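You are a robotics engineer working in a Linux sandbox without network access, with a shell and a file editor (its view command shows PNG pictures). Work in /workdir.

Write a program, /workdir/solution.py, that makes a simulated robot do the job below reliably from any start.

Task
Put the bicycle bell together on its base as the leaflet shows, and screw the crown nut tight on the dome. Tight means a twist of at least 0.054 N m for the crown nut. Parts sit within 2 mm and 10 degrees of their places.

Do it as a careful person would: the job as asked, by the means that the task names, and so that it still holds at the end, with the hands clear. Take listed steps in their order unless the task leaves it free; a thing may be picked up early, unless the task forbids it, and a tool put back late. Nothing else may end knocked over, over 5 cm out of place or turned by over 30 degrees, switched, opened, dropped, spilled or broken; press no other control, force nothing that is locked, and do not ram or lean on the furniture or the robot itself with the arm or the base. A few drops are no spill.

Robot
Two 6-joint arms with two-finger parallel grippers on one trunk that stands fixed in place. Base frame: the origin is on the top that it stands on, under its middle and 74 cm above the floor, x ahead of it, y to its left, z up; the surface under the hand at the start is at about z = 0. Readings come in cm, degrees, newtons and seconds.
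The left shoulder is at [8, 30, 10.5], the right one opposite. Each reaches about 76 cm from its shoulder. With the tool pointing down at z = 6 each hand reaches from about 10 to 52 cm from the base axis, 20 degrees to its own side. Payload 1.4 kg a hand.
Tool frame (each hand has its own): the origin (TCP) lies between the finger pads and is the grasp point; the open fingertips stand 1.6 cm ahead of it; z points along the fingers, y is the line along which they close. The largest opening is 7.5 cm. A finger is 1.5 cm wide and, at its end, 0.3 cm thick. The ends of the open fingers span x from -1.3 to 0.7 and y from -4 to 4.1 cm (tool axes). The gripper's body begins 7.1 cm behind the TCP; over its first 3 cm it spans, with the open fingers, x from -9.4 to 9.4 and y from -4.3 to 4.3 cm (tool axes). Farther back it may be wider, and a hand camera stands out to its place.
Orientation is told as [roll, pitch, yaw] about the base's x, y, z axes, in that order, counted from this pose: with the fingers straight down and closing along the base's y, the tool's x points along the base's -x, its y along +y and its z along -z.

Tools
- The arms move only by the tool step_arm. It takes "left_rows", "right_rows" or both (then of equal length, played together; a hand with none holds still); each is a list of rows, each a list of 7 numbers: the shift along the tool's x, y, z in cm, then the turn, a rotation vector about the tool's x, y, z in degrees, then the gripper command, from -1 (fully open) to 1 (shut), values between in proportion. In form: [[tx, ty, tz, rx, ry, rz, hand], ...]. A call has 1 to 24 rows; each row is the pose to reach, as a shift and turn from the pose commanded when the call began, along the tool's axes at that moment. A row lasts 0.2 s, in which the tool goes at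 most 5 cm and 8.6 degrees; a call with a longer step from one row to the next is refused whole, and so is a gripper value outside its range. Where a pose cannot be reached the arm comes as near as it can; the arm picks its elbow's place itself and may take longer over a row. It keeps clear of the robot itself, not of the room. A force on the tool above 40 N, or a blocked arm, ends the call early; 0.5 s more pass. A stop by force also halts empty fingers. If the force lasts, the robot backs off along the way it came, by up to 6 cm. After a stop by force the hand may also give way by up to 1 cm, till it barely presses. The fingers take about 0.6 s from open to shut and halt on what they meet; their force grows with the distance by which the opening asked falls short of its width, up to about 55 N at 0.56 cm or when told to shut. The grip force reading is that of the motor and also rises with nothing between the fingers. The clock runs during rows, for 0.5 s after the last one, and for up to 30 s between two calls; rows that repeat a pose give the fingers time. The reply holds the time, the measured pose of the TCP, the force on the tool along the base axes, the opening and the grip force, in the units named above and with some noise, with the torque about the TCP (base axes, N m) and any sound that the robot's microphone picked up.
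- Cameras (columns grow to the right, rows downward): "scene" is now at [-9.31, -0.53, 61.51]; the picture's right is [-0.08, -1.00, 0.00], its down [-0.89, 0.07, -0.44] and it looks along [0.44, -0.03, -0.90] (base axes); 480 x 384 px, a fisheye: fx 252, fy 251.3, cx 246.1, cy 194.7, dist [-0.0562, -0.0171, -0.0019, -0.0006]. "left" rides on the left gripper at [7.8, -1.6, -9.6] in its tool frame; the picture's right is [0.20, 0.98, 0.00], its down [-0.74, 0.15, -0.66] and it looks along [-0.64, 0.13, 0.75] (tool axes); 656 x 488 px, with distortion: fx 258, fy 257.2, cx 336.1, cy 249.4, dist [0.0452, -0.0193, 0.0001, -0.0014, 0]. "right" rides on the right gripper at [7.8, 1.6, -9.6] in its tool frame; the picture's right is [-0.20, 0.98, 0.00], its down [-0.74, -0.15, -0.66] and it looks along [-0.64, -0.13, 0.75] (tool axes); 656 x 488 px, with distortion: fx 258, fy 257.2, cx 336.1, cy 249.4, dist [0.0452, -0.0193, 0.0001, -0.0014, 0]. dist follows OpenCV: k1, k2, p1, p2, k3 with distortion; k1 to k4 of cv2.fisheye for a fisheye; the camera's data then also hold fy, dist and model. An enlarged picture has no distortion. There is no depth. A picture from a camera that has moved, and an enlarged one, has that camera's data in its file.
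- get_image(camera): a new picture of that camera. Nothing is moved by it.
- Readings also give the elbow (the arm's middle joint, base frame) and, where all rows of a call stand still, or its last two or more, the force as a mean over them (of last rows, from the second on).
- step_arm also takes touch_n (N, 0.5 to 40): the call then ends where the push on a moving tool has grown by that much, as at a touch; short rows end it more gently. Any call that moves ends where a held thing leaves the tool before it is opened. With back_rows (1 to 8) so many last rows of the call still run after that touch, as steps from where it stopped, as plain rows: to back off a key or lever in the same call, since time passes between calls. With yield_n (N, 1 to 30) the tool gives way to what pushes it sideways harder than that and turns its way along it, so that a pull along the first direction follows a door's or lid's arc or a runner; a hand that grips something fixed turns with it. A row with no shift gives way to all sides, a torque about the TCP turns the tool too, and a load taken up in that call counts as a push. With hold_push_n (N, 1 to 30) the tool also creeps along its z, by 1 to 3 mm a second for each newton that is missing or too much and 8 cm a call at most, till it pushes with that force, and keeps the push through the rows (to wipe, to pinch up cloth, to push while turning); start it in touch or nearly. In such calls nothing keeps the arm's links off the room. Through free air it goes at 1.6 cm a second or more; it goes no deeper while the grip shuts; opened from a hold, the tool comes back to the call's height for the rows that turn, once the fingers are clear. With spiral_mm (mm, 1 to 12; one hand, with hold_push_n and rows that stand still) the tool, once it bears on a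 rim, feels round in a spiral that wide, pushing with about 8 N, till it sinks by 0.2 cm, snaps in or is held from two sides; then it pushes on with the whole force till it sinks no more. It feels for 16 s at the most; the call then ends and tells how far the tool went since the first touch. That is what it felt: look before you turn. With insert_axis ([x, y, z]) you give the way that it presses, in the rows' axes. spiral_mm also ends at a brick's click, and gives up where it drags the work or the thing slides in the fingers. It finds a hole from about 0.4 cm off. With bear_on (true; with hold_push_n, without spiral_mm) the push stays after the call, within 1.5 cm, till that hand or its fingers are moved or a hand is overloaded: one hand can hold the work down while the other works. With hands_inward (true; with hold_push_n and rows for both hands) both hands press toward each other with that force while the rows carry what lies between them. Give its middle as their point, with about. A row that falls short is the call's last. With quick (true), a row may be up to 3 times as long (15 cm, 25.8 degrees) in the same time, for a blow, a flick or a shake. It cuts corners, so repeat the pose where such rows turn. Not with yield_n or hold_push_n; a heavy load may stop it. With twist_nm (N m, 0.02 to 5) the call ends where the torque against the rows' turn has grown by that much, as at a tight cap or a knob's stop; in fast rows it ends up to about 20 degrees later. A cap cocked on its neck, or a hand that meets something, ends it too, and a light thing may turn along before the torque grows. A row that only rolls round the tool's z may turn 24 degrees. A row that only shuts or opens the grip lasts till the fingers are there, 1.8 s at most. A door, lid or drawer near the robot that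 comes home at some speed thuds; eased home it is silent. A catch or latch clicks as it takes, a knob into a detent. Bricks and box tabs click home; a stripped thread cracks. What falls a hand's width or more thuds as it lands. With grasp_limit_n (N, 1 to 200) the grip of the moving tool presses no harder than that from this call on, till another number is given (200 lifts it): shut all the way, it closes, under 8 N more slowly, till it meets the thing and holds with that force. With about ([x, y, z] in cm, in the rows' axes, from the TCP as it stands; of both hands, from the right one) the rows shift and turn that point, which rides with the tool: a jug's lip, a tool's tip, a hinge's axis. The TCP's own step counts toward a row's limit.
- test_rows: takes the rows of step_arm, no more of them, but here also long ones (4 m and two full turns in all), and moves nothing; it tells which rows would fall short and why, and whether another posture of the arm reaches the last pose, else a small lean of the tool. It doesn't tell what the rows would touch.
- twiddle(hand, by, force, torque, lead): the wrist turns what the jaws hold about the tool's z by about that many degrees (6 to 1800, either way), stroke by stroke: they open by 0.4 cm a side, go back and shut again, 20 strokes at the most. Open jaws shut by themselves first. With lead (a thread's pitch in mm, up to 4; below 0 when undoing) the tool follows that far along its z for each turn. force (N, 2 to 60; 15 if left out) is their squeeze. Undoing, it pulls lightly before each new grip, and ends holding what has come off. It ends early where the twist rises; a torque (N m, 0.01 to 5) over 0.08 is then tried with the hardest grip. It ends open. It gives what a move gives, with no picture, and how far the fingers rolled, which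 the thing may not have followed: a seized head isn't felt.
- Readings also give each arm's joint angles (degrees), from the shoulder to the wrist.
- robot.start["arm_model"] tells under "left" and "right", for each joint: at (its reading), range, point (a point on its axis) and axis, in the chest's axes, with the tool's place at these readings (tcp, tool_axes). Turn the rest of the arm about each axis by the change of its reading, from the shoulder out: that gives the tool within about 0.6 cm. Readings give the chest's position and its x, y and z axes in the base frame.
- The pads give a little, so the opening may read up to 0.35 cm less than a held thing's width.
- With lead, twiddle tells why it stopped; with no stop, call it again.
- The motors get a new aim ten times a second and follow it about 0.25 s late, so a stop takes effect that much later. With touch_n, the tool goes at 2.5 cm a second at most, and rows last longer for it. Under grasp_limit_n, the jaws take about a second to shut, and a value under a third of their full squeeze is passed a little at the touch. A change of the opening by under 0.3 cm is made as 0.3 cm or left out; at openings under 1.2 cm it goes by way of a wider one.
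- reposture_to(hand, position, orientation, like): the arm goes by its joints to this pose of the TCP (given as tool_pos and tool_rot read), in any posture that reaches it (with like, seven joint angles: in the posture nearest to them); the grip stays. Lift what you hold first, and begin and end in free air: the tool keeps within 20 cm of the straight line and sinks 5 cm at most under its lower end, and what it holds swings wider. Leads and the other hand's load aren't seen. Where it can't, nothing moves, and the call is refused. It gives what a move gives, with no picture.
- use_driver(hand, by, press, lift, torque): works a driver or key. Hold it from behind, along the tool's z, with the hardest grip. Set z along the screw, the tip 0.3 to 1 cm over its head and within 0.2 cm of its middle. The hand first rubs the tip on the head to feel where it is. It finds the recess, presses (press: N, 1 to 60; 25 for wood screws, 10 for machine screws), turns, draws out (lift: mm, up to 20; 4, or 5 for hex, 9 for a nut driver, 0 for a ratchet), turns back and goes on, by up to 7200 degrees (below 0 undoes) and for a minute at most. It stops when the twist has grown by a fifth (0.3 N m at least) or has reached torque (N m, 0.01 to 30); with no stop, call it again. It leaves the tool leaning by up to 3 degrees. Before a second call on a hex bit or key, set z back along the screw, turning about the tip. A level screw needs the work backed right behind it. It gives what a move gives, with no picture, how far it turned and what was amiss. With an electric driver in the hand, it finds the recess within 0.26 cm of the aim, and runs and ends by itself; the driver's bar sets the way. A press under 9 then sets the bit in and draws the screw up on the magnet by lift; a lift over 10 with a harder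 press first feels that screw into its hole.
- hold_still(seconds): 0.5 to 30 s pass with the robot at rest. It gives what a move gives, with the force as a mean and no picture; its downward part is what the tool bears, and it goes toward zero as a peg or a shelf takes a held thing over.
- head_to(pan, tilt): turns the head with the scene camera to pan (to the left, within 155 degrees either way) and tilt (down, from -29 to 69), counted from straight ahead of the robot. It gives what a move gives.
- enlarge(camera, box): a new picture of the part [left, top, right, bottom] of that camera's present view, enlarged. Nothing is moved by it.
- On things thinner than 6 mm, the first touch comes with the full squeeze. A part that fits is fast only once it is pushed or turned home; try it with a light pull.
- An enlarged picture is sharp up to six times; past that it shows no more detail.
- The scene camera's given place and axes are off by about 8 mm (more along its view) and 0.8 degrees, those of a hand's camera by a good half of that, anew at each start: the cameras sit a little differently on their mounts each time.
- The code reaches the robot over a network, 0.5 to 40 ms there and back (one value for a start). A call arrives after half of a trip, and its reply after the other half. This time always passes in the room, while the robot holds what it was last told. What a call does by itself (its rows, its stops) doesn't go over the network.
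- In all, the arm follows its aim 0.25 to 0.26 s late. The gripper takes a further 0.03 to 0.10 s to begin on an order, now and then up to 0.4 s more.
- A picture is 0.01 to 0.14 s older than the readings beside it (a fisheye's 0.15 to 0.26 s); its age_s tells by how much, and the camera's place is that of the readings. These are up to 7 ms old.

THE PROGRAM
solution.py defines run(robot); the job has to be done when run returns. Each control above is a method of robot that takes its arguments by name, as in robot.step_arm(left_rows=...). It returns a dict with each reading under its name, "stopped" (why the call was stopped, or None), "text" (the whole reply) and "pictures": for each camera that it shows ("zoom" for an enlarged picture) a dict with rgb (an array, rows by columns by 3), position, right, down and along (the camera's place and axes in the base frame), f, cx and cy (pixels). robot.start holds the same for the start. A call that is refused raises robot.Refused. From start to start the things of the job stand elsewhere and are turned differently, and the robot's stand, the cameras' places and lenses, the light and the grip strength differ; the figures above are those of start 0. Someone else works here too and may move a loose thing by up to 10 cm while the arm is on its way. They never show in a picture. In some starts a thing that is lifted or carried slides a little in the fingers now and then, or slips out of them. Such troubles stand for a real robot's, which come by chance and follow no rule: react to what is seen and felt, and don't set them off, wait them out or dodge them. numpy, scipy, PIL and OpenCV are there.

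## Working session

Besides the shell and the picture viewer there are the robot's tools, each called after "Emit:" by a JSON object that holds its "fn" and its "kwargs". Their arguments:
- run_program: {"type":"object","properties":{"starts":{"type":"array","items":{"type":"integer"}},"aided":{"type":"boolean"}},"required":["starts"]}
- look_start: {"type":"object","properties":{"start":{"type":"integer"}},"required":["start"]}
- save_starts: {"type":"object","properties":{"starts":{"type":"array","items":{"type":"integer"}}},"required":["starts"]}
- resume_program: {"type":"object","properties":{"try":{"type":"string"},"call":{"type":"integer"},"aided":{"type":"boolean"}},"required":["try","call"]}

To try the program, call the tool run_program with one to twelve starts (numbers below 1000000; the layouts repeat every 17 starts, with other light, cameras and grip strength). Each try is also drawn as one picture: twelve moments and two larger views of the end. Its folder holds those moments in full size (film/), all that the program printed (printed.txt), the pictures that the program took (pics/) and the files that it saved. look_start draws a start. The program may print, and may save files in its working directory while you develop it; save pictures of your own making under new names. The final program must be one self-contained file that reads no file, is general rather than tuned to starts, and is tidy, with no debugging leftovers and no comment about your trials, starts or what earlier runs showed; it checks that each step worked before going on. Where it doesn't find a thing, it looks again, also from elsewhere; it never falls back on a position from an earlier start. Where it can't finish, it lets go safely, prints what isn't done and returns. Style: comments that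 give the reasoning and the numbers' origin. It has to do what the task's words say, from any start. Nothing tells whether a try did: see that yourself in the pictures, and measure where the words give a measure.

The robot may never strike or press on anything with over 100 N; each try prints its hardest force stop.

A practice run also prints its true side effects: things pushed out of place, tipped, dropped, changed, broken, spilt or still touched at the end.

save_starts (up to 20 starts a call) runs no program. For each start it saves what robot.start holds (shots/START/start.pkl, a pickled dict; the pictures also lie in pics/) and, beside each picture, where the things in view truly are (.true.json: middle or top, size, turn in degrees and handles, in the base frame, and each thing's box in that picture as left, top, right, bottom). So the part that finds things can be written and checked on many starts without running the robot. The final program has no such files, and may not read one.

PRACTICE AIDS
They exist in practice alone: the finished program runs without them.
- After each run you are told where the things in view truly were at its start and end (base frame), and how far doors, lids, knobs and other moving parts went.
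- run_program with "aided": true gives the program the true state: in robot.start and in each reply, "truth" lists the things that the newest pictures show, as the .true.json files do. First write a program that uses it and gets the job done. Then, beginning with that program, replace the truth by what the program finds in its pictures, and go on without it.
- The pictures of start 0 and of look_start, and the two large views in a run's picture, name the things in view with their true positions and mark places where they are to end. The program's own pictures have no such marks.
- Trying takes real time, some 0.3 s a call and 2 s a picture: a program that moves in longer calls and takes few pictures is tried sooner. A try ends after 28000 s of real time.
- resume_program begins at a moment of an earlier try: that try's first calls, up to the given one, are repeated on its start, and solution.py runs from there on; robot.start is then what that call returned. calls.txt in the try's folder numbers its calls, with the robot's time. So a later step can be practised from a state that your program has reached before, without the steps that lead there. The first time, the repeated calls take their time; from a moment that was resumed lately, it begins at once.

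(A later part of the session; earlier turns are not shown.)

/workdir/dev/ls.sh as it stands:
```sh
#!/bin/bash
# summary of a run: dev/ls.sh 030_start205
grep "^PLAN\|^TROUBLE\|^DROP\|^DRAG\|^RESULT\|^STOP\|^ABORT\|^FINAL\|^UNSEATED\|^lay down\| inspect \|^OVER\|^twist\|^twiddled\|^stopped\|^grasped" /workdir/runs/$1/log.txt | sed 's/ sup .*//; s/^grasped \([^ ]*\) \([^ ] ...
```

```bash
cd /workdir; cat src/30_vision.py; cat src/25_parts.py
```

```text
# ----------------------------------------------------------------------------------------------
# Pictures, and fitting solids to the edges in them.
# ----------------------------------------------------------------------------------------------

def camera_pose(data):
    axes = np.stack([data["right"], data["down"], data["along"]], 1)
    return pose(data["position"], Rotation.from_matrix(axes).as_matrix())


def box_around(lens, camera, point, span):
    """The box in a camera's own, distorted view that covers `span` cm to each side of the point, or None."""
    seen = apply(inv(camera), point)
    if seen[2] < 0.3 * norm(seen):
        return None
    K = np.array([[lens["f"], 0, lens["cx"]], [0, lens.get("fy", lens["f"]), lens["cy"]], [0, 0, 1.0]])
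    project = cv2.fisheye.projectPoints if lens.get("model") == "fisheye" else cv2.projectPoints
    middle = project(seen[None, None], np.zeros(3), np.zeros(3), K, np.array(lens["dist"], float))[0].ravel()
    size = np.array(lens["rgb"].shape[1::-1])
    if (middle < 10).any() or (middle > size - 10).any():
        return None
    # Pictures are sharp up to six times, so a smaller box would show nothing more.
    half = np.clip(span * lens["f"] / seen[2] * size / size[1], size / 12, size / 2)
    middle = np.clip(middle, half, size - half)
    return [int(v) for v in np.r_[middle - half, middle + half]]


class Picture:
    """An enlarged picture, which has no distortion; `camera` is the best guess of its camera's pose."""

    def __init__(self, data, camera, cast=(0.0, 0.0)):
        self.rgb = np.asarray(data["rgb"], np.float32)
        self.height, self.width = self.rgb.shape[:2]
        self.f = np.array([data["f"], data.get("fy", data["f"])], float)
        self.centre = np.array([data["cx"], data["cy"]], float)
        self.camera, self.cast = camera, cast
        self.maps, self.rim = {}, None

    def pixels(self, points):
        return self.project(apply(inv(self.camera), points))

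    def ground(self, pixels, height):
        """Where the pixels' rays meet the level plane at that height."""
        rays = self.rays(pixels) @ self.camera[:3, :3].T
        return self.camera[:3, 3] + rays * (height - self.camera[2, 3]) / np.minimum(rays[..., 2:], -1e-3)

    def project(self, points):
        return points[..., :2] / np.maximum(points[..., 2:], 1e-3) * self.f + self.centre

    def rays(self, pixels):
        flat = (np.asarray(pixels, float) - self.centre) / self.f
        return np.concatenate([flat, np.ones_like(flat[..., :1])], -1)

    def inside(self, pixels, margin=0):
        return ((pixels >= margin) & (pixels <= np.array([self.width, self.height]) - 1 - margin)).all(-1)

    def read(self, pixels, image=None):
        grid = pixels.reshape(len(pixels), -1, 2).astype(np.float32, copy=False)
        image = self.rgb if image is None else image
        values = cv2.remap(image, grid, None, cv2.INTER_LINEAR, borderMode=cv2.BORDER_REPLICATE)
        return values.reshape(pixels.shape[:-1] + image.shape[2:])


def enlarged(robot, name, lens, camera, cast, point, span):
    """A new, enlarged picture around the point, or None if that is out of the camera's view."""
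    box = box_around(lens, camera, point, span)
    return box and Picture(robot.enlarge(camera=name, box=box)["pictures"]["zoom"], camera, cast)


def hidden(points, triangles, slack=0.03):
    """Which points lie behind one of the triangles, as seen from the origin."""
    normal = np.cross(triangles[:, 1] - triangles[:, 0], triangles[:, 2] - triangles[:, 0])
    reach = (normal * triangles[:, 0]).sum(1)
    facing = (reach < -1e-9) & (triangles[:, :, 2].min(1) > 0.1)
    triangles, normal, reach = triangles[facing], normal[facing], reach[facing]
    corners = (triangles[..., :2] / triangles[..., 2:]).astype(np.float32)
    flat = (points[:, :2] / points[:, 2:]).astype(np.float32)
    low, high = corners.min(1), corners.max(1)
    u, v = flat[:, :1], flat[:, 1:]
    i, j = np.nonzero((u >= low[:, 0]) & (u <= high[:, 0]) & (v >= low[:, 1]) & (v <= high[:, 1]))
    a = corners[j] - flat[i, None]
    b = np.roll(a, -1, 1)
    within = (a[..., 0] * b[..., 1] - a[..., 1] * b[..., 0] <= 0).all(1)
    i, j = i[within], j[within]
    behind = ((points[i] * normal[j]).sum(1) - reach[j]) / norm(normal[j], axis=1) < -slack / 3
    behind &= (1 - reach[j] / np.minimum((points[i] * normal[j]).sum(1), -1e-12)) * points[i, 2] > slack
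    result = np.zeros(len(points), bool)
    result[i[behind]] = True
    return result


def in_sight(camera, points, screens):
    """Which points, given in the room's axes, the screens leave open to a camera with that pose."""
    return ~hidden(apply(inv(camera), points), apply(inv(camera), screens.triangles))


def visible_edges(picture, solid, T, screens=None, count=400):
    """About `count` points on the edges that show: their edge, share along it, place, and normal in the picture."""
    view = inv(picture.camera)
    T = view @ T
    ends = apply(T, solid.ends)
    facing = np.einsum("ekj,ej->ek", solid.normals @ T[:3, :3].T, ends.mean(1)) < 0
    shows = np.where(solid.sharp, facing.any(1), facing[:, 0] != facing[:, 1]) & (ends[:, :, 2].min(1) > 1)
    pixels = picture.project(ends)
    shows &= (pixels.max(1) > 0).all(1) & (pixels.min(1) < (picture.width, picture.height)).all(1)
    edges = np.nonzero(shows)[0]
    run = pixels[edges, 1] - pixels[edges, 0]
    length = norm(run, axis=1)
    total = np.cumsum(np.minimum(length, 2 * picture.width))
    if not len(edges) or total[-1] < 8:
        return np.zeros(0, int), np.zeros(0), np.zeros((0, 3)), np.zeros((0, 2))
    step = max(2.0, total[-1] / (1.5 * count))
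    marks = np.arange(step / 2, total[-1], step)
    k = np.searchsorted(total, marks)
    share = 1 - (total[k] - marks) / np.diff(total, prepend=0)[k]
    edges = edges[k]
    points = solid.ends[edges, 0] * (1 - share[:, None]) + solid.ends[edges, 1] * share[:, None]
    seen = apply(T, points)
    triangles = apply(T, solid.triangles)
    if screens is not None:
        triangles = np.concatenate([triangles, apply(view, screens.triangles)])
    good = picture.inside(picture.project(seen), 3) & ~hidden(seen, triangles)
    across = unit(run[k][:, ::-1] * (1, -1))
    if picture.rim is not None:
        good &= np.abs((picture.read(picture.project(seen), picture.rim)[..., :2] * across).sum(1)) < 0.97
    return edges[good], share[good], points[good], across[good]


def edge_candidates(picture, pixels, across, reach, blur):
    """For each pixel, the three clearest edges within `reach` along its normal: distances and weights."""
    pad = int(3 * blur + 2)
    steps = np.arange(-reach - pad, reach + pad + 1.0)
    along = across[:, ::-1] * (1, -1)
    grid = (pixels[:, None, None] + steps[None, :, None, None] * across[:, None, None]
            + np.arange(-2.0, 2.1)[None, None, :, None] * along[:, None, None] * min(blur, 1.0))
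    profile = picture.read(grid).mean(2)
    k = np.arange(-pad + 1, pad)
    bell = np.exp(-0.5 * (k / blur) ** 2)
    slope = cv2.filter2D(profile, -1, (k * bell / np.abs(k * bell).sum() * 2)[None].astype(np.float32))
    shade = cv2.filter2D(profile, -1, (bell / bell.sum())[None].astype(np.float32)).mean(2) + 25.0
    power = norm(slope, axis=2)
    left, middle, right = power[:, pad - 1:-pad - 1], power[:, pad:-pad], power[:, pad + 1:-pad + 1]
    contrast = np.where((middle > left) & (middle >= right), middle / shade[:, pad:-pad], 0)
    place = steps[pad:-pad] + 0.5 * (left - right) / np.minimum(left - 2 * middle + right, -1e-6)
    best = np.argsort(-contrast, 1)[:, :3]
    contrast, place = np.take_along_axis(contrast, best, 1), np.take_along_axis(place, best, 1)
    # Grain makes steps of up to about 4 % of the brightness; an edge of 25 % is as sure as any.
    weight = np.clip((contrast - 0.04) / 0.21, 0, 1) * np.minimum(1, 2.5 * contrast / np.maximum(contrast[:, :1], 1e-6))
    return np.where(weight > 0, place, 1e3), weight


def match(distance, weight, moved, width):
    """Takes the likeliest candidate of each edge point; gives its distance and a weight that drops outliers."""
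    gap = distance - moved[:, None]
    merit = weight / (1 + (gap / width) ** 2) ** 2
    best = merit.argmax(1)[:, None]
    return np.take_along_axis(gap, best, 1)[:, 0], np.take_along_axis(merit, best, 1)[:, 0]


def pixel_rates(picture, T, points, across):
    """How far each edge point moves along its normal per cm of shift and degree of turn in the solid's axes."""
    T = inv(picture.camera) @ T
    seen = apply(T, points)
    pull = across * picture.f / seen[:, 2:]
    pull = np.c_[pull, -(pull * seen[:, :2]).sum(1) / seen[:, 2]] @ T[:3, :3]
    return np.c_[pull, np.radians(np.cross(points, pull))]


class Fit:
    """A fitted pose, the share of the solid's visible edges that the picture bears out, and their number."""

    def __init__(self, T, support=0.0, count=0, covariance=None):
        self.T, self.support, self.count, self.covariance, self.score = T, support, count, covariance, 0.0
        self.pictures = None

    @property
    def merit(self):
        """The support, less for few edges: those of a solid that is mostly hidden are easily borne out by chance."""
        return self.support * self.count / (self.count + 30.0)

    def unless(self, other):
        """This fit, unless the other one, which had more freedom, is clearly better."""
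        return other if other.merit > self.merit + 0.045 else self


def refine(pictures, solid, T, doubt, screens=None, prior=None, reaches=(10, 5, 3), count=400):
    """Fits a pose to the pictures' edges. `doubt` says how far it may lie from `prior`, along and about the room's axes."""
    prior = T if prior is None else prior
    axes = np.kron(np.eye(2), prior[:3, :3])
    stiffness = axes.T @ np.diag(np.asarray(doubt, float) ** -2.0) @ axes
    for reach in reaches:
        views = []
        for picture in pictures:
            _, _, points, across = visible_edges(picture, solid, T, screens, count)
            if len(points) >= 12:
                pixels = picture.pixels(apply(T, points))
                found = edge_candidates(picture, pixels, across, reach, 1.0 if reach < 6 else 1.5)
                views.append((picture, points, across, pixels, *found))
        if not views:
            return Fit(T)
        for width in np.geomspace(reach * 0.6, max(reach * 0.25, 1.0), 6):
            H, pull, borne = stiffness.copy(), stiffness @ offset(T, prior), []
            for picture, points, across, pixels, distance, weight in views:
                moved = ((picture.pixels(apply(T, points)) - pixels) * across).sum(1)
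                gap, merit = match(distance, weight, moved, width)
                J = pixel_rates(picture, T, points, across)
                # Neighbouring edge points err alike, so all of them count as some 60 measurements of 0.5 px.
                W = merit * min(1.0, 60.0 / len(points)) / 0.5 ** 2
                H, pull = H + (J.T * W) @ J, pull + (J.T * W) @ gap
                borne.append(match(distance, np.sqrt(weight), moved, 2.0)[1])
            step = np.linalg.solve(H, pull)
            T = T @ pose(step[:3], step[3:])
    borne = np.concatenate(borne)
    return Fit(T, borne.mean(), len(borne), inv(H))


def edge_maps(picture, shrink):
    """For eight directions, how clearly an edge with that normal passes each pixel of the shrunken picture."""
    if shrink not in picture.maps:
        small = cv2.resize(picture.rgb, None, fx=1 / shrink, fy=1 / shrink, interpolation=cv2.INTER_AREA)
        tones = np.log(cv2.GaussianBlur(small, (0, 0), 0.7) + 25.0)
        du, dv = (cv2.Sobel(tones, -1, *d, scale=0.25) for d in ((1, 0), (0, 1)))
        power = (du * du + dv * dv).sum(2) + 1e-9
        clear = np.clip((np.sqrt(power) - 0.04) / 0.2, 0, 1)
        maps = []
        for angle in np.arange(8) * np.pi / 8:
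            share = ((du * np.cos(angle) + dv * np.sin(angle)) ** 2).sum(2) / power
            response = (clear * share ** 4).astype(np.float32)
            # Less the surroundings' mean, so that a patch full of edges doesn't match everything.
            maps.append(cv2.GaussianBlur(response, (0, 0), 0.8) - 0.7 * cv2.blur(response, (13, 13)))
        picture.maps[shrink] = maps
    return picture.maps[shrink]


def sweep(picture, solid, T, shifts, screens, shrink):
    """How well the solid's edges, moved by each of the shifts, meet the picture's; and how many edge points show."""
    _, _, points, across = visible_edges(picture, solid, T, screens, 200)
    if len(points) < 12:
        return np.zeros(shifts.shape[:-1], np.float32), 0
    # The shifts are many, so they are kept in single precision and worked on in place.
    middle = apply(inv(picture.camera) @ T, solid.middle())
    seen = shifts @ np.float32(picture.camera[:3, :3])
    seen += np.float32(middle)
    moves = seen[..., :2] / np.maximum(seen[..., 2:], 1e-3)
    moves -= np.float32(middle[:2] / middle[2])
    moves *= np.float32(picture.f / shrink)
    r = int(min(np.abs(moves).max(), picture.width / shrink)) + 2
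    maps = [np.pad(m, r + 1) for m in edge_maps(picture, shrink)]
    cells = np.round((picture.pixels(apply(T, points)) + 0.5) / shrink - 0.5).astype(int) + 1
    bins = np.round(np.arctan2(across[:, 1], across[:, 0]) * 8 / np.pi).astype(int) % 8
    score = sum(maps[k][v:v + 2 * r + 1, u:u + 2 * r + 1] for (u, v), k in zip(cells, bins)) / len(points)
    return picture.read(moves + r, score), len(points)


def search(pictures, solid, guesses, spans, doubt, screens=None, tries=4, rough=False):
    """Fits near each guess, which may be off by up to the two or three vectors in `spans`. The best fit comes first.

    Rough guesses, 10 degrees apart, are compared with coarser pictures, and only unlike ones are followed up.
    """
    middle, starts = apply(guesses[0], solid.middle()), []
    scales = np.array([picture.f[0] / max(norm(middle - picture.camera[:3, 3]), 1.0) for picture in pictures])
    shrinks = np.clip(scales * solid.size() / (40 if rough else 70), 1, 8 if rough else 4).astype(int)
    # The shifts lie a pixel apart, as far as half a million of them allow.
    steps = np.minimum(2 * (norm(spans, axis=1) / (shrinks / scales).min()).astype(int) + 3, int(5e5 ** (1 / len(spans))))
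    marks = np.ix_(*(np.linspace(-1, 1, count, dtype=np.float32) for count in steps))
    shifts = sum(mark[..., None] * span for mark, span in zip(marks, np.float32(spans)))
    nearness = 1 - 0.1 * sum(mark ** 2 for mark in marks)
    for T in guesses:
        scores, counts = zip(*(sweep(p, solid, T, shifts, screens, shrink) for p, shrink in zip(pictures, shrinks)))
        score = np.average(scores, 0, np.sqrt(counts, dtype=np.float32) + 1e-6) * nearness
        peaks = np.flatnonzero(score >= maximum_filter(score, 5))
        peaks = peaks[np.argsort(-score.flat[peaks])[:tries]]
        starts += [(score.flat[k], shifted(T, shifts.reshape(-1, 3)[k])) for k in peaks]
    chosen = []
    for _, T in sorted(starts, key=lambda start: -start[0]):
        gaps = (offset(other, T) for other in chosen)
        if not rough or all(norm(gap[3:]) > 25 or norm(gap[:3]) > 0.4 * solid.size() for gap in gaps):
            chosen.append(T)
        if len(chosen) == tries:
            break
    reaches = (2 + 2 * shrinks.max(), *([7] if shrinks.max() > 4 else []), 4, 3)
    return sorted((refine(pictures, solid, T, doubt, screens, reaches=reaches, count=250) for T in chosen),
                  key=lambda fit: -fit.merit)


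def search_around(picture, solid, T, lean, radius, screens):
    """The best fit within `radius` of pose T, and turned from it by up to about `lean` degrees around each axis."""
    axes, doubt = radius * picture.camera[:3, :3].T, (2, 2, 2, 6, 6, 6)
    guesses = [shifted(T @ pose(turn=turn), depth / 3 * axes[2])
               for turn in product({0, -lean, lean}, repeat=3) for depth in range(-2, 3)]
    return refine([picture], solid, search([picture], solid, guesses, axes[:2], doubt, screens, tries=6)[0].T, doubt, screens,
                  reaches=(5, 3))


def flat(radius):
    """Spans for a search along the ground."""
    return np.eye(3)[:2] * radius

# Colours, as bounds on log(red / green), log(blue / green) and the log of the brightness over that of
# the surroundings. The board's wood has these values; the table's are about (0.2, -0.2).
WOOD = (0.235, -0.36)
RED, BLUE = [(0.55, -9, -9), (9, 9, 9)], [(-9, 0.08, -9), (-0.06, 9, 9)]
BRASS, CREAM = [(-0.1, -9, -9), (0.55, -0.48, 9)], [(-0.08, -0.27, 0.15), (0.2, 0.08, 9)]
BLACK, GREY = [(-0.15, -0.3, -9), (0.24, 0.2, -0.2)], [(-0.2, -0.13, -9), (0.14, 0.3, 0.05)]
CHROME = [(-9, -0.15, -0.2), (0.11, 9, 9)]
TAKE_PLAY, RELEASE_PLAY = 0.7, 0.4  # how much wider than a part the fingers are before and after holding it
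CARRY_FORCE, FULL_FORCE = 20, 55  # N: a third of the full squeeze is ample for parts of a few grams


class Part:
    """A part, the ways it can lie, and the ways to hold it and to put it in.

    spins: how many turns about its z leave it looking the same; two_faced: so does turning it over.
    holds: (point between the pads, line along which they close, width, rolls of the hand) in the part's frame.
    depths: how far the fingertips may pass that point, the best one first.
    holes: where its holes lie. rise: how far above its seat it meets the pins' tops.
    drop: how far above its seat it is let go, so that the fingertips stay off what lies below.
    roll: by how many degrees it may be rolled about its x and still go onto its pins.
    """

    def __init__(self, name, solid, colour, spins, holds, depths, holes, rise, drop, two_faced=False, roll=0.0):
        self.name, self.solid, self.colour, self.rise, self.drop, self.roll = name, solid, colour, rise, drop, roll
        self.middle, self.size, self.round, self.two_faced = solid.middle(), solid.size(), spins > 2, two_faced
        self.holes = at_height(np.array(holes, float), 0.0)
        self.spins = np.array([level(0, 0, 0, 360.0 * k / spins) for k in range(spins)])
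        self.dots = solid.dots(0.1 if self.size < 5 else 0.25)
        self.girth = 0.85 * np.sqrt(np.ptp(self.dots, axis=0)[:2].prod())
        grips = []
        for rank, (point, line, width, rolls) in enumerate(holds):
            frame = pose(point, turn_between(Y, line))
            for roll, depth, pitch in product(rolls, depths, range(-180, 180, 5)):
                # The flat end of a finger has its middle 0.06 from the TCP.
                grip = frame @ hand_pose((0, 0, 0), 0, pitch, roll) @ pose((-0.06, 0, depth - TIP))
                if hand_gap(apply(inv(grip), self.dots), width + 0.4, width + TAKE_PLAY, 7.0).min() > 0:
                    grips.append((grip, width, 0.1 * rank + 0.02 * abs(roll) + 2.0 * (depths[0] - depth)))
        self.grips, self.widths, self.flaws = map(np.array, zip(*grips))
        # It can rest on those faces of its hull that its centre lies over.
        planes = ConvexHull(np.unique(solid.triangles.reshape(-1, 3), axis=0) - self.dots.mean(0)).equations
        planes = planes[np.argsort(-planes[:, 3])]
        stable = np.array([(planes[:, :3] @ (-p[3] * p[:3]) + planes[:, 3]).max() < 1e-4 for p in planes])
        self.rests = self.unlike([UP, *-planes[stable, :3]], 25)
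        self.sides = self.unlike([rotmat((*turn, 0)) @ UP for tilt in range(0, 181, 15) for turn in circle(tilt, n=72)], 14)

    def unlike(self, directions, apart):
        """Of directions in the part's frame, those that differ by over so many degrees from all before them."""
        kept = []
        for direction in directions:
            alike = self.spins[:, None, :3, :3] @ direction
            if (direction[2] > -0.1 or not self.two_faced) and (not kept or angle_between(alike, kept).min() > apart):
                kept.append(unit(direction))
        return kept

    def lying(self, up, yaws=None):
        """Its poses with that direction of its own up, its middle over the origin and its lowest point at z = 0."""
        T = pose(turn=turn_between(up, UP)) @ pose(-self.middle)
        if yaws is None:
            period = 360.0 / len(self.spins) if abs(up[2]) > 0.99 else 360.0
            yaws = np.arange(0, period, min(10.0, period / 3))
        return np.array([level(0, 0, -apply(T, self.dots)[:, 2].min(), yaw) @ T for yaw in yaws])

    def like(self, T, other):
        """The pose that looks the same as T and is turned the least from the other one."""
        if self.round:
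            return T @ level(0, 0, 0, yaw_of(inv(T) @ other))
        options = T @ self.spins
        return options[np.einsum("nij,ij->n", options[:, :3, :3], other[:3, :3]).argmax()]


def kit():
    """The parts in the leaflet's order."""
    centre, square, rolls = [(0, 0)], [0], (0, 6, -6, 11, -11)
    pad = [((-2.645, 0, z), way * line, width, square) for z, line, width in ((0.5, Y, 1.4), (0.7, -X, 0.91))
           for way in (1, -1)]
    # These are for a lever that has fallen on its side or its back.
    fallen = [(point, way * line, width, square) for way in (1, -1)
              for point, line, width in (((-2.645, 0, 0.5), UP, 1.0), ((-1.3, 0, 0.05), Y, 0.81))]
    coil = [((x, 0, 0.3), Y, 0.58, rolls) for x in (0, 0.3, -0.3, 0.6, -0.6, 0.9, -0.9)]
    return [
        Part("thumb lever", lever_solid(), RED, 1, pad + fallen, (0.38, 0.2), centre, PIN_TOP, 0.08),
        Part("lever spring", spring_solid(), BLACK, 2, coil + [((0, 0, 0.1), -X, 3.22, square)], (0.18, 0.12),
             [(-SPRING_EYE, 0), (SPRING_EYE, 0)], HOOK_TOP - 0.255, 0.08, roll=16.0),
        Part("double gear", gear_solid(), CREAM, 26, [((0, 0, 0.45), Y, 1.8, square)], (0.2, 0.12), centre, PIN_TOP, 0.12),
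        Part("keeper link", link_solid(), BLUE, 2,
             [((0, y, 0.16), -X, 2.88, square) for y in (0, 0.22, -0.22)]
             + [((x, 0, 0.16), Y, 0.77, square) for x in (0.9, -0.9)], (0.2, 0.12),
             [(-LINK_EYE, 0), (LINK_EYE, 0)], PIN_TOP - 0.6, 0.12, two_faced=True),
        Part("rotor arm", rotor_solid(), GREY, 2, [((0, 0, 1.15), Y, 1.11, square), ((0, 0, 1.15), -X, 4.31, square)],
             (0.3, 0.15), centre, POST_TOP, 0.2),
        *[Part(name, ring_solid(), BRASS, 24, [((0, 0, 0.18), Y, 1.3, square)], (0.22, 0.12), centre, 0.6, 0.15,
               two_faced=True) for name in ("first striker ring", "second striker ring")],
        Part("bell dome", dome_solid(), CHROME, 24, [((0, 0, 0.55), Y, 5.8, square)], (0.38, 0.25), centre, 0.9, 0.1),
        Part("crown nut", nut_solid(), BRASS, 24, [((0, 0, 0.55), Y, 1.42, square)], (0.38, 0.25), centre,
             POST_TOP - NUT_SEAT, THREAD_TOP - NUT_SEAT),
    ]
```

```bash
cd /workdir; W=170 dev/ls.sh 033_start241 | tail -120
```

```text
#27 t77 c36 inspect thumb lever 1.08 t0
PLAN thumb lever left m3.52 sl0.0 pl1.40 as0.00 [34.42 11.87 1.72] t0 [-0. -0. 1.] [0. 0. 1.] [-2.65 0. 0.12]
grasped 1.32 1.4
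FINAL thumb lever [-0.01 0. -0. 0.08 0.09 0.03] 0.7952519004317903
#62 t141 c48 inspect lever spring 0.96 t0
PLAN lever spring left m2.55 sl0.0 pl1.40 as0.00 [36.74 2.06 0.94] t0 [ 0. 0. -68.] [ 0. 0. 10.] [0.9 0. 0.18]
grasped 0.51 0.58
FINAL lever spring [-0.03 -0.04 0.02 -0.26 -0.14 -0.1 ] 0.7767558926586667
#95 t202 c59 inspect double gear 2.71 t0
PLAN double gear left m3.50 sl0.0 pl1.40 as0.00 [26.92 11.77 1.51] t0 [-0. -5. 21.] [ -0. -5. -69.] [0.02 0. 0.25]
grasped 1.69 1.8
FINAL double gear [ 0.02 -0.01 0.01 0.04 -0.06 -0. ] 0.7642465500325555
#132 t279 c74 inspect keeper link 2.13 t0
PLAN keeper link right m3.31 sl0.0 pl1.40 as0.00 [26.97 6.79 1.72] t0 [-0. -0. 91.] [ 0. 0. 50.] [0. 0. 0.04]
grasped 2.77 2.88
FINAL keeper link [-0.01 -0.03 0.01 -0.23 -0.04 -0.09] 0.9274386120762961
UNSEATED thumb lever
PLAN thumb lever right m3.61 sl0.0 pl1.40 as0.00 [26.74 -1.67 7.1 ] t0 [-0. 0. 86.] [ 0. 0. 91.] [-2.65 0. 0.32]
grasped 0.79 0.91
FINAL thumb lever [ 0.02 -0.02 -0.01 -0.09 0.12 -0.17] 0.8273076850427892
#202 t424 c106 inspect rotor arm 1.80 t0
PLAN rotor arm left m3.38 sl0.0 pl1.40 as0.00 [15.6 -2.66 0.04] t0 [ -0. -10. -106.] [ 0. -10. -89.] [0.05 0. 0.85]
grasped 1.03 1.11
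stopped in row 3 (left hand): the held thing left the tool; the commanded pose is now the measured one']
TROUBLE rotor arm the left hand stopped short (stopped in row 3 (left hand): the held thing left the tool; the commanded pose is now the measured one)
#213 t492 c123 inspect rotor arm 1.81 t0
PLAN rotor arm right m3.38 sl0.0 pl1.40 as0.00 [15.67 -2.82 0.01] t0 [-0. 0. 75.] [ 0. 0. 91.] [0. 0. 0.85]
grasped 1.06 1.11
stopped in row 5 (right hand): the held thing left the tool; the commanded pose is now the measured one']
TROUBLE rotor arm the right hand stopped short (stopped in row 5 (right hand): the held thing left the tool; the commanded pose is now the measured one)
#226 t558 c142 inspect rotor arm 1.90 t0
PLAN rotor arm right m3.03 sl0.0 pl1.40 as0.00 [15.88 -2.3 0.02] t0 [ 0. 0. 164.] [0. 0. 1.] [0. 0. 0.85]
grasped 4.2 4.31
FINAL rotor arm [ 0.01 0.01 0.05 0.21 0.02 -0.15] 0.8541516037681771
#280 t652 c156 inspect first striker ring 1.48 t0
PLAN first striker ring left m3.60 sl0.0 pl1.40 as0.00 [ 21.89 -10.3 1.73] t0 [ -0. -5. -90.] [ -0. -5. -89.] [ 0.02 0. -0.04]
grasped 1.21 1.3
FINAL first striker ring [-0.1 -0.01 -0.02 -0.06 -2.54 -0. ] 0.8158947974223351
#321 t744 c180 inspect second striker ring 1.48 t0
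PLAN second striker ring right m3.63 sl0.0 pl1.17 as0.00 [ 21.95 -15.27 1.72] t0 [ 0. -0. 117.] [ 0. 0. 91.] [ 0. 0. -0.04]
grasped 1.19 1.3
stopped in row 6 (right hand): the held thing left the tool; the commanded pose is now the measured one']
TROUBLE second striker ring the right hand stopped short (stopped in row 6 (right hand): the held thing left the tool; the commanded pose is now the measured one)
#335 t799 c203 inspect second striker ring 0.92 t5
PLAN second striker ring right m2.04 sl0.04 pl0.16 as0.00 [28.02 0.02 8.38] t3 [ 0. -7. 83.] [ -0. -10. 91.] [0.02 0. 0.06]
grasped 1.21 1.3
FINAL second striker ring [-0.07 0.03 -0.02 0.04 -2.78 0. ] 0.8145543836117716
#374 t891 c238 inspect bell dome 1.19 t0
PLAN bell dome right m3.76 sl0.0 pl1.40 as0.00 [ 29.01 -22.56 0.02] t0 [ 0. 0. -54.] [ 0. 0. 121.] [0. 0. 0.17]
grasped 5.7 5.8
FINAL bell dome [ 0. -0.01 -0.01 -0.16 0.06 -0. ] 0.8210026841507172
#419 t952 c248 inspect crown nut 1.26 t0
PLAN crown nut left m3.44 sl0.0 pl1.40 as0.00 [35.16 19.49 0.02] t0 [ 0. -0. -61.] [ 0. 0. -119.] [0. 0. 0.17]
grasped 1.32 1.42
twiddled fingers rolled: 720.0; strokes: 5 height 0.32136521722045863 -57.55877381059043 2.2
twiddled fingers rolled: 720.0; strokes: 5 height 0.1893528424164579 -57.40724423552164 2.2
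twiddled fingers rolled: 720.0; strokes: 5 height 0.04812999360484582 -56.437190367761566 2.2
twiddled fingers rolled: 280.0; strokes: 4; stopped: the twist at the wrist rose to the torque asked for height 0.005271200590440728 72.57022993256012 2.2
twist 0.1 0.07864170379702227 0.023470848099091373 89.03182031236483 1.28
twist 0.1 0.1001041817598438 0.023470848099091373 86.34159642014859 1.28
twist 0.1 0.09995451822530281 0.007693214698716237 87.9641955107401 1.28
twist 0.1 0.13498052027986088 0.007693214698716237 84.89837016382617 1.28
FINAL crown nut [-0. -0. 0.01 -0.08 -0.71 -0. ] 0.8003692656971454
```

```bash
cd /workdir; awk '/#321 /,/#374 /' runs/033_start241/log.txt | cut -c1-200
```

```text
#321 t744 c180 inspect second striker ring 1.48 t0 sup 0.81 n 365 [-0.04 -0.06  0.15  0.    0.   11.72]
#322 t744 c189 rival crown nut 0.94 t180 sup 0.66 n 375 [   0.04    0.53   -0.54 -179.99   -2.15   -0.01]
PLAN second striker ring right m3.63 sl0.0 pl1.17 as0.00 [ 21.95 -15.27   1.72] t0 [  0.  -0. 117.] [ 0.  0. 91.] [ 0.    0.   -0.04]
#323 t762 c190 orient right sup 0.84 n 214 [-0.1  -0.11 -0.03 -0.19  0.03  0.2 ]
#324 t762 c190 part second striker ring sup 0.80 n 364 [-0.05  0.03  0.09  0.    0.   -0.44]
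   slide [-0.02  0.06 -0.1 ]
#325 t764 c190 orient right sup 0.82 n 207 [-0.08 -0.16  0.03 -0.07  0.07  0.18]
#326 t764 c190 part second striker ring sup 0.84 n 365 [-0.01  0.    0.01  0.01  0.01 -0.76]
   slide [-0.01  0.04 -0.07]
   miss [-0.07 -0.09 -0.96] False 0.0
#327 t769 c190 orient right sup 0.85 n 195 [-0.09 -0.12  0.02 -0.07  0.08  0.06]
#328 t769 c190 part second striker ring sup 0.83 n 362 [-0.    0.   -0.   -0.01  0.01 -1.59]
   slide [-0.02  0.04 -0.06]
   miss [-0.12 -0.16  0.06] False 0.0
#329 t775 c190 orient right sup 0.84 n 193 [-0.04 -0.03  0.02 -0.08  0.07  0.13]
#330 t775 c191 part second striker ring sup 0.82 n 363 [-0.01 -0.01  0.02 -0.    0.01 -2.17]
   slide [-0.01  0.05 -0.06]
   miss [0.03 0.01 0.02] False 0.0
grasped 1.19 1.3 [-0.03  0.09  0.04  0.12  0.03  0.33]
stopped ['time_s: 781.5', "right joints allow a turn about the tool's z of: [160.0, -80.0]", 'stopped in row 6 (right hand): the held thing left the tool; the commanded pose is now the measured one']
TROUBLE second striker ring the right hand stopped short (stopped in row 6 (right hand): the held thing left the tool; the commanded pose is now the measured one)
#331 t789 c191 check base  sup 0.75 n 230 [-0.03 -0.03 -0.    0.   -0.   -0.16]
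#332 t789 c194 scan second striker ring 1.73 sup 0.82 n 125 [-2.24 -6.46 -6.17  0.12  1.25 15.67]
still bell dome 0.38
#333 t789 c195 scan bell dome 0.56 sup 0.53 n 158 [  0.53 -20.85  -7.    -0.39   1.57   4.4 ]
still crown nut 1.4
lag [ 0.39  0.21 -0.18 -0.01 -0.01 -0.39]
#334 t799 c196 orient left sup 0.86 n 237 [-0.07 -0.06 -0.03 -0.11  0.06 -0.07]
#335 t799 c203 inspect second striker ring 0.92 t5 sup 0.98 n 74 [-0.12  1.54  0.68 -4.67 -0.26  8.05]
#336 t799 c215 rival crown nut 0.26 t15 sup 0.73 n 58 [ -0.13   1.17  -0.06 -14.43  -4.32 -12.34]
stand by right 6.266115282307224 30.418823957975608
#337 t821 c215 base left sup 0.83 n 138 [-0.    0.05  0.04 -0.05  0.17 -0.04]
#338 t821 c215 base right sup 0.88 n 156 [ 0.04  0.08  0.03 -0.18 -0.05 -0.09]
#339 t821 c217 watch second striker ring sup 0.86 n 514 [ 0.1   0.14  0.11  2.08  0.64 -0.  ]
PLAN second striker ring right m2.04 sl0.04 pl0.16 as0.00 [28.02  0.02  8.38] t3 [ 0. -7. 83.] [ -0. -10.  91.] [0.02 0.   0.06]
stand by left 4.767770302026705 34.74029644925618
#340 t843 c220 base right sup 0.86 n 177 [ 0.02  0.11  0.05  0.06 -0.09  0.1 ]
#341 t843 c220 base left sup 0.80 n 174 [-0.09 -0.07  0.    0.05  0.12 -0.25]
#342 t843 c221 watch second striker ring sup 0.82 n 506 [-0.   -0.    0.   -0.36 -0.01  0.  ]
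#343 t845 c221 base right sup 0.86 n 167 [ 0.06 -0.05  0.01  0.11 -0.11 -0.09]
#344 t845 c221 base left sup 0.80 n 176 [ 0.01  0.02  0.01  0.02  0.01 -0.01]
#345 t845 c221 watch second striker ring sup 0.87 n 464 [-0.    0.   -0.   -0.03  0.12 -0.  ]
   miss [-0.04 -0.02 -0.99] False 0.0
#346 t851 c221 base right sup 0.86 n 162 [-0.02  0.    0.   -0.   -0.06 -0.05]
#347 t851 c221 base left sup 0.80 n 174 [0.02 0.02 0.01 0.01 0.03 0.03]
#348 t851 c222 watch second striker ring sup 0.85 n 449 [-0.   -0.    0.   -0.09 -0.04  0.  ]
   miss [-0.03 -0.02  0.02] False 0.0
grasped 1.21 1.3 [-0.02  0.06 -0.06 -0.08 -0.16  0.11]
stand by left 6.052967254680422 34.66532746526653
#349 t860 c222 base right sup 0.83 n 126 [ 0.02 -0.01 -0.02  0.03 -0.   -0.08]
#350 t860 c222 base left sup 0.86 n 165 [-0.01 -0.02  0.01  0.06  0.09 -0.1 ]
#351 t860 c223 watch second striker ring sup 0.86 n 496 [ 0.02  0.02  0.01  0.44 -0.19 -0.  ]
#352 t860 c225 watch second striker ring sup 0.86 n 500 [ 0.01  0.   -0.01  0.51 -0.22 -0.  ]
   at [-0.07  0.02 -2.62] 0.3491671212588723 in hand [ 0.01  0.   -0.01  0.44 -0.21 -0.07] lag [ 0.08 -0.04  0.  ] [-1.3 -1.1 -1.5] 1.21
best seat 0.03 0.15 [ 0.  0. -0.] 0.34916712125925214
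#353 t866 c225 base right sup 0.83 n 128 [-0.02  0.01  0.04 -0.01 -0.06  0.06]
#354 t866 c226 base left sup 0.86 n 165 [ 0.    0.   -0.    0.02  0.02  0.02]
#355 t866 c226 watch second striker ring sup 0.84 n 422 [-0.02 -0.02 -0.03  0.1   0.15  0.  ]
   at [-0.01  0.04 -0.76] 0.2321150189139931 in hand [-0.01  0.    0.01  0.05  0.16  0.03] lag [-0.03 -0.01  0.01] [-0.1 -0.1 -0.4] 1.21
#356 t868 c226 base right sup 0.84 n 132 [-0.03  0.01 -0.04  0.02 -0.05  0.05]
#357 t868 c226 base left sup 0.89 n 179 [ 0.01  0.03  0.01  0.01 -0.01  0.02]
#358 t868 c226 watch second striker ring sup 0.87 n 396 [-0.01 -0.03  0.04  0.   -0.02  0.  ]
   at [-0.02  0.02 -0.36] 0.08859905669229083 in hand [-0.   -0.    0.   -0.03 -0.02  0.03] lag [-0.03 -0.02  0.02] [ 0.5  1.1 -1.1] 1.21
best seat 0.03 0.15 [0. 0. 0.] 0.08859905667391037
#359 t870 c227 base right sup 0.84 n 130 [ 0.01 -0.01  0.01  0.02 -0.01  0.04]
#360 t870 c227 base left sup 0.88 n 179 [0.   0.01 0.   0.01 0.01 0.03]
#361 t870 c227 watch second striker ring sup 0.87 n 379 [ 0.02  0.01 -0.01  0.02 -0.09  0.  ]
   at [-0.02  0.02 -0.23] 0.021439183816941057 in hand [ 0.01  0.   -0.01  0.02 -0.1   0.01] lag [-0.   -0.07  0.12] [-0.4 -0.8  0.4] 1.21
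#362 t873 c227 base right sup 0.82 n 145 [ 0.1  -0.02  0.02  0.12 -0.   -0.16]
#363 t873 c227 base left sup 0.88 n 179 [ 0.01 -0.   -0.    0.02 -0.    0.02]
#364 t873 c228 watch second striker ring sup 0.81 n 420 [-0.07  0.03 -0.02  0.04 -2.78  0.  ]
FINAL second striker ring [-0.07  0.03 -0.02  0.04 -2.78  0.  ] 0.8145543836117716
#365 t873 c229 watch lever spring sup 0.77 n 408 [ 0.   -0.01 -0.   -2.55 -0.03  0.01]
EARLIER lever spring [-0.03 -0.02  0.02 -1.33 -0.08 -0.53] 0.7697484827174262
#366 t873 c229 watch double gear sup 0.77 n 296 [ 0.   -0.    0.   -0.33 -0.08  0.  ]
EARLIER double gear [ 0.01  0.02  0.02 -0.07  0.09  0.  ] 0.7678661269391236
#367 t873 c230 watch keeper link sup 0.92 n 326 [ 0.    0.   -0.    0.26  0.31  0.3 ]
EARLIER keeper link [0.02 0.   0.01 0.32 0.12 0.96] 0.9200173224120021
#368 t873 c230 watch thumb lever sup 0.86 n 285 [-0.    0.   -0.    0.08  0.07  0.18]
EARLIER thumb lever [ 0.02 -0.01 -0.    0.04  0.03 -0.17] 0.8583029154576761
#369 t873 c231 watch rotor arm sup 0.80 n 345 [-0.05  0.01 -0.    0.24  4.98 -1.4 ]
EARLIER rotor arm [-0.02  0.02  0.06  0.56  2.51 -1.51] 0.8042359932672878
#370 t873 c231 watch first striker ring sup 0.45 n 392 [ 0.21  0.14 -0.1   5.47 -3.86 -0.  ]
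#371 t886 c232 check base  sup 0.76 n 228 [-0.03 -0.03 -0.    0.   -0.   -0.13]
still bell dome 0.36
#372 t886 c233 scan bell dome 0.57 sup 0.54 n 158 [  0.51 -20.84  -6.96  -0.76   2.06  10.38]
still crown nut 1.4
#373 t891 c233 orient right sup 0.90 n 165 [-0.14 -0.09 -0.1   0.28  0.19  0.04]
#374 t891 c238 inspect bell dome 1.19 t0 sup 0.78 n 375 [0.35 0.05 0.05 0.04 0.01 6.36]
```

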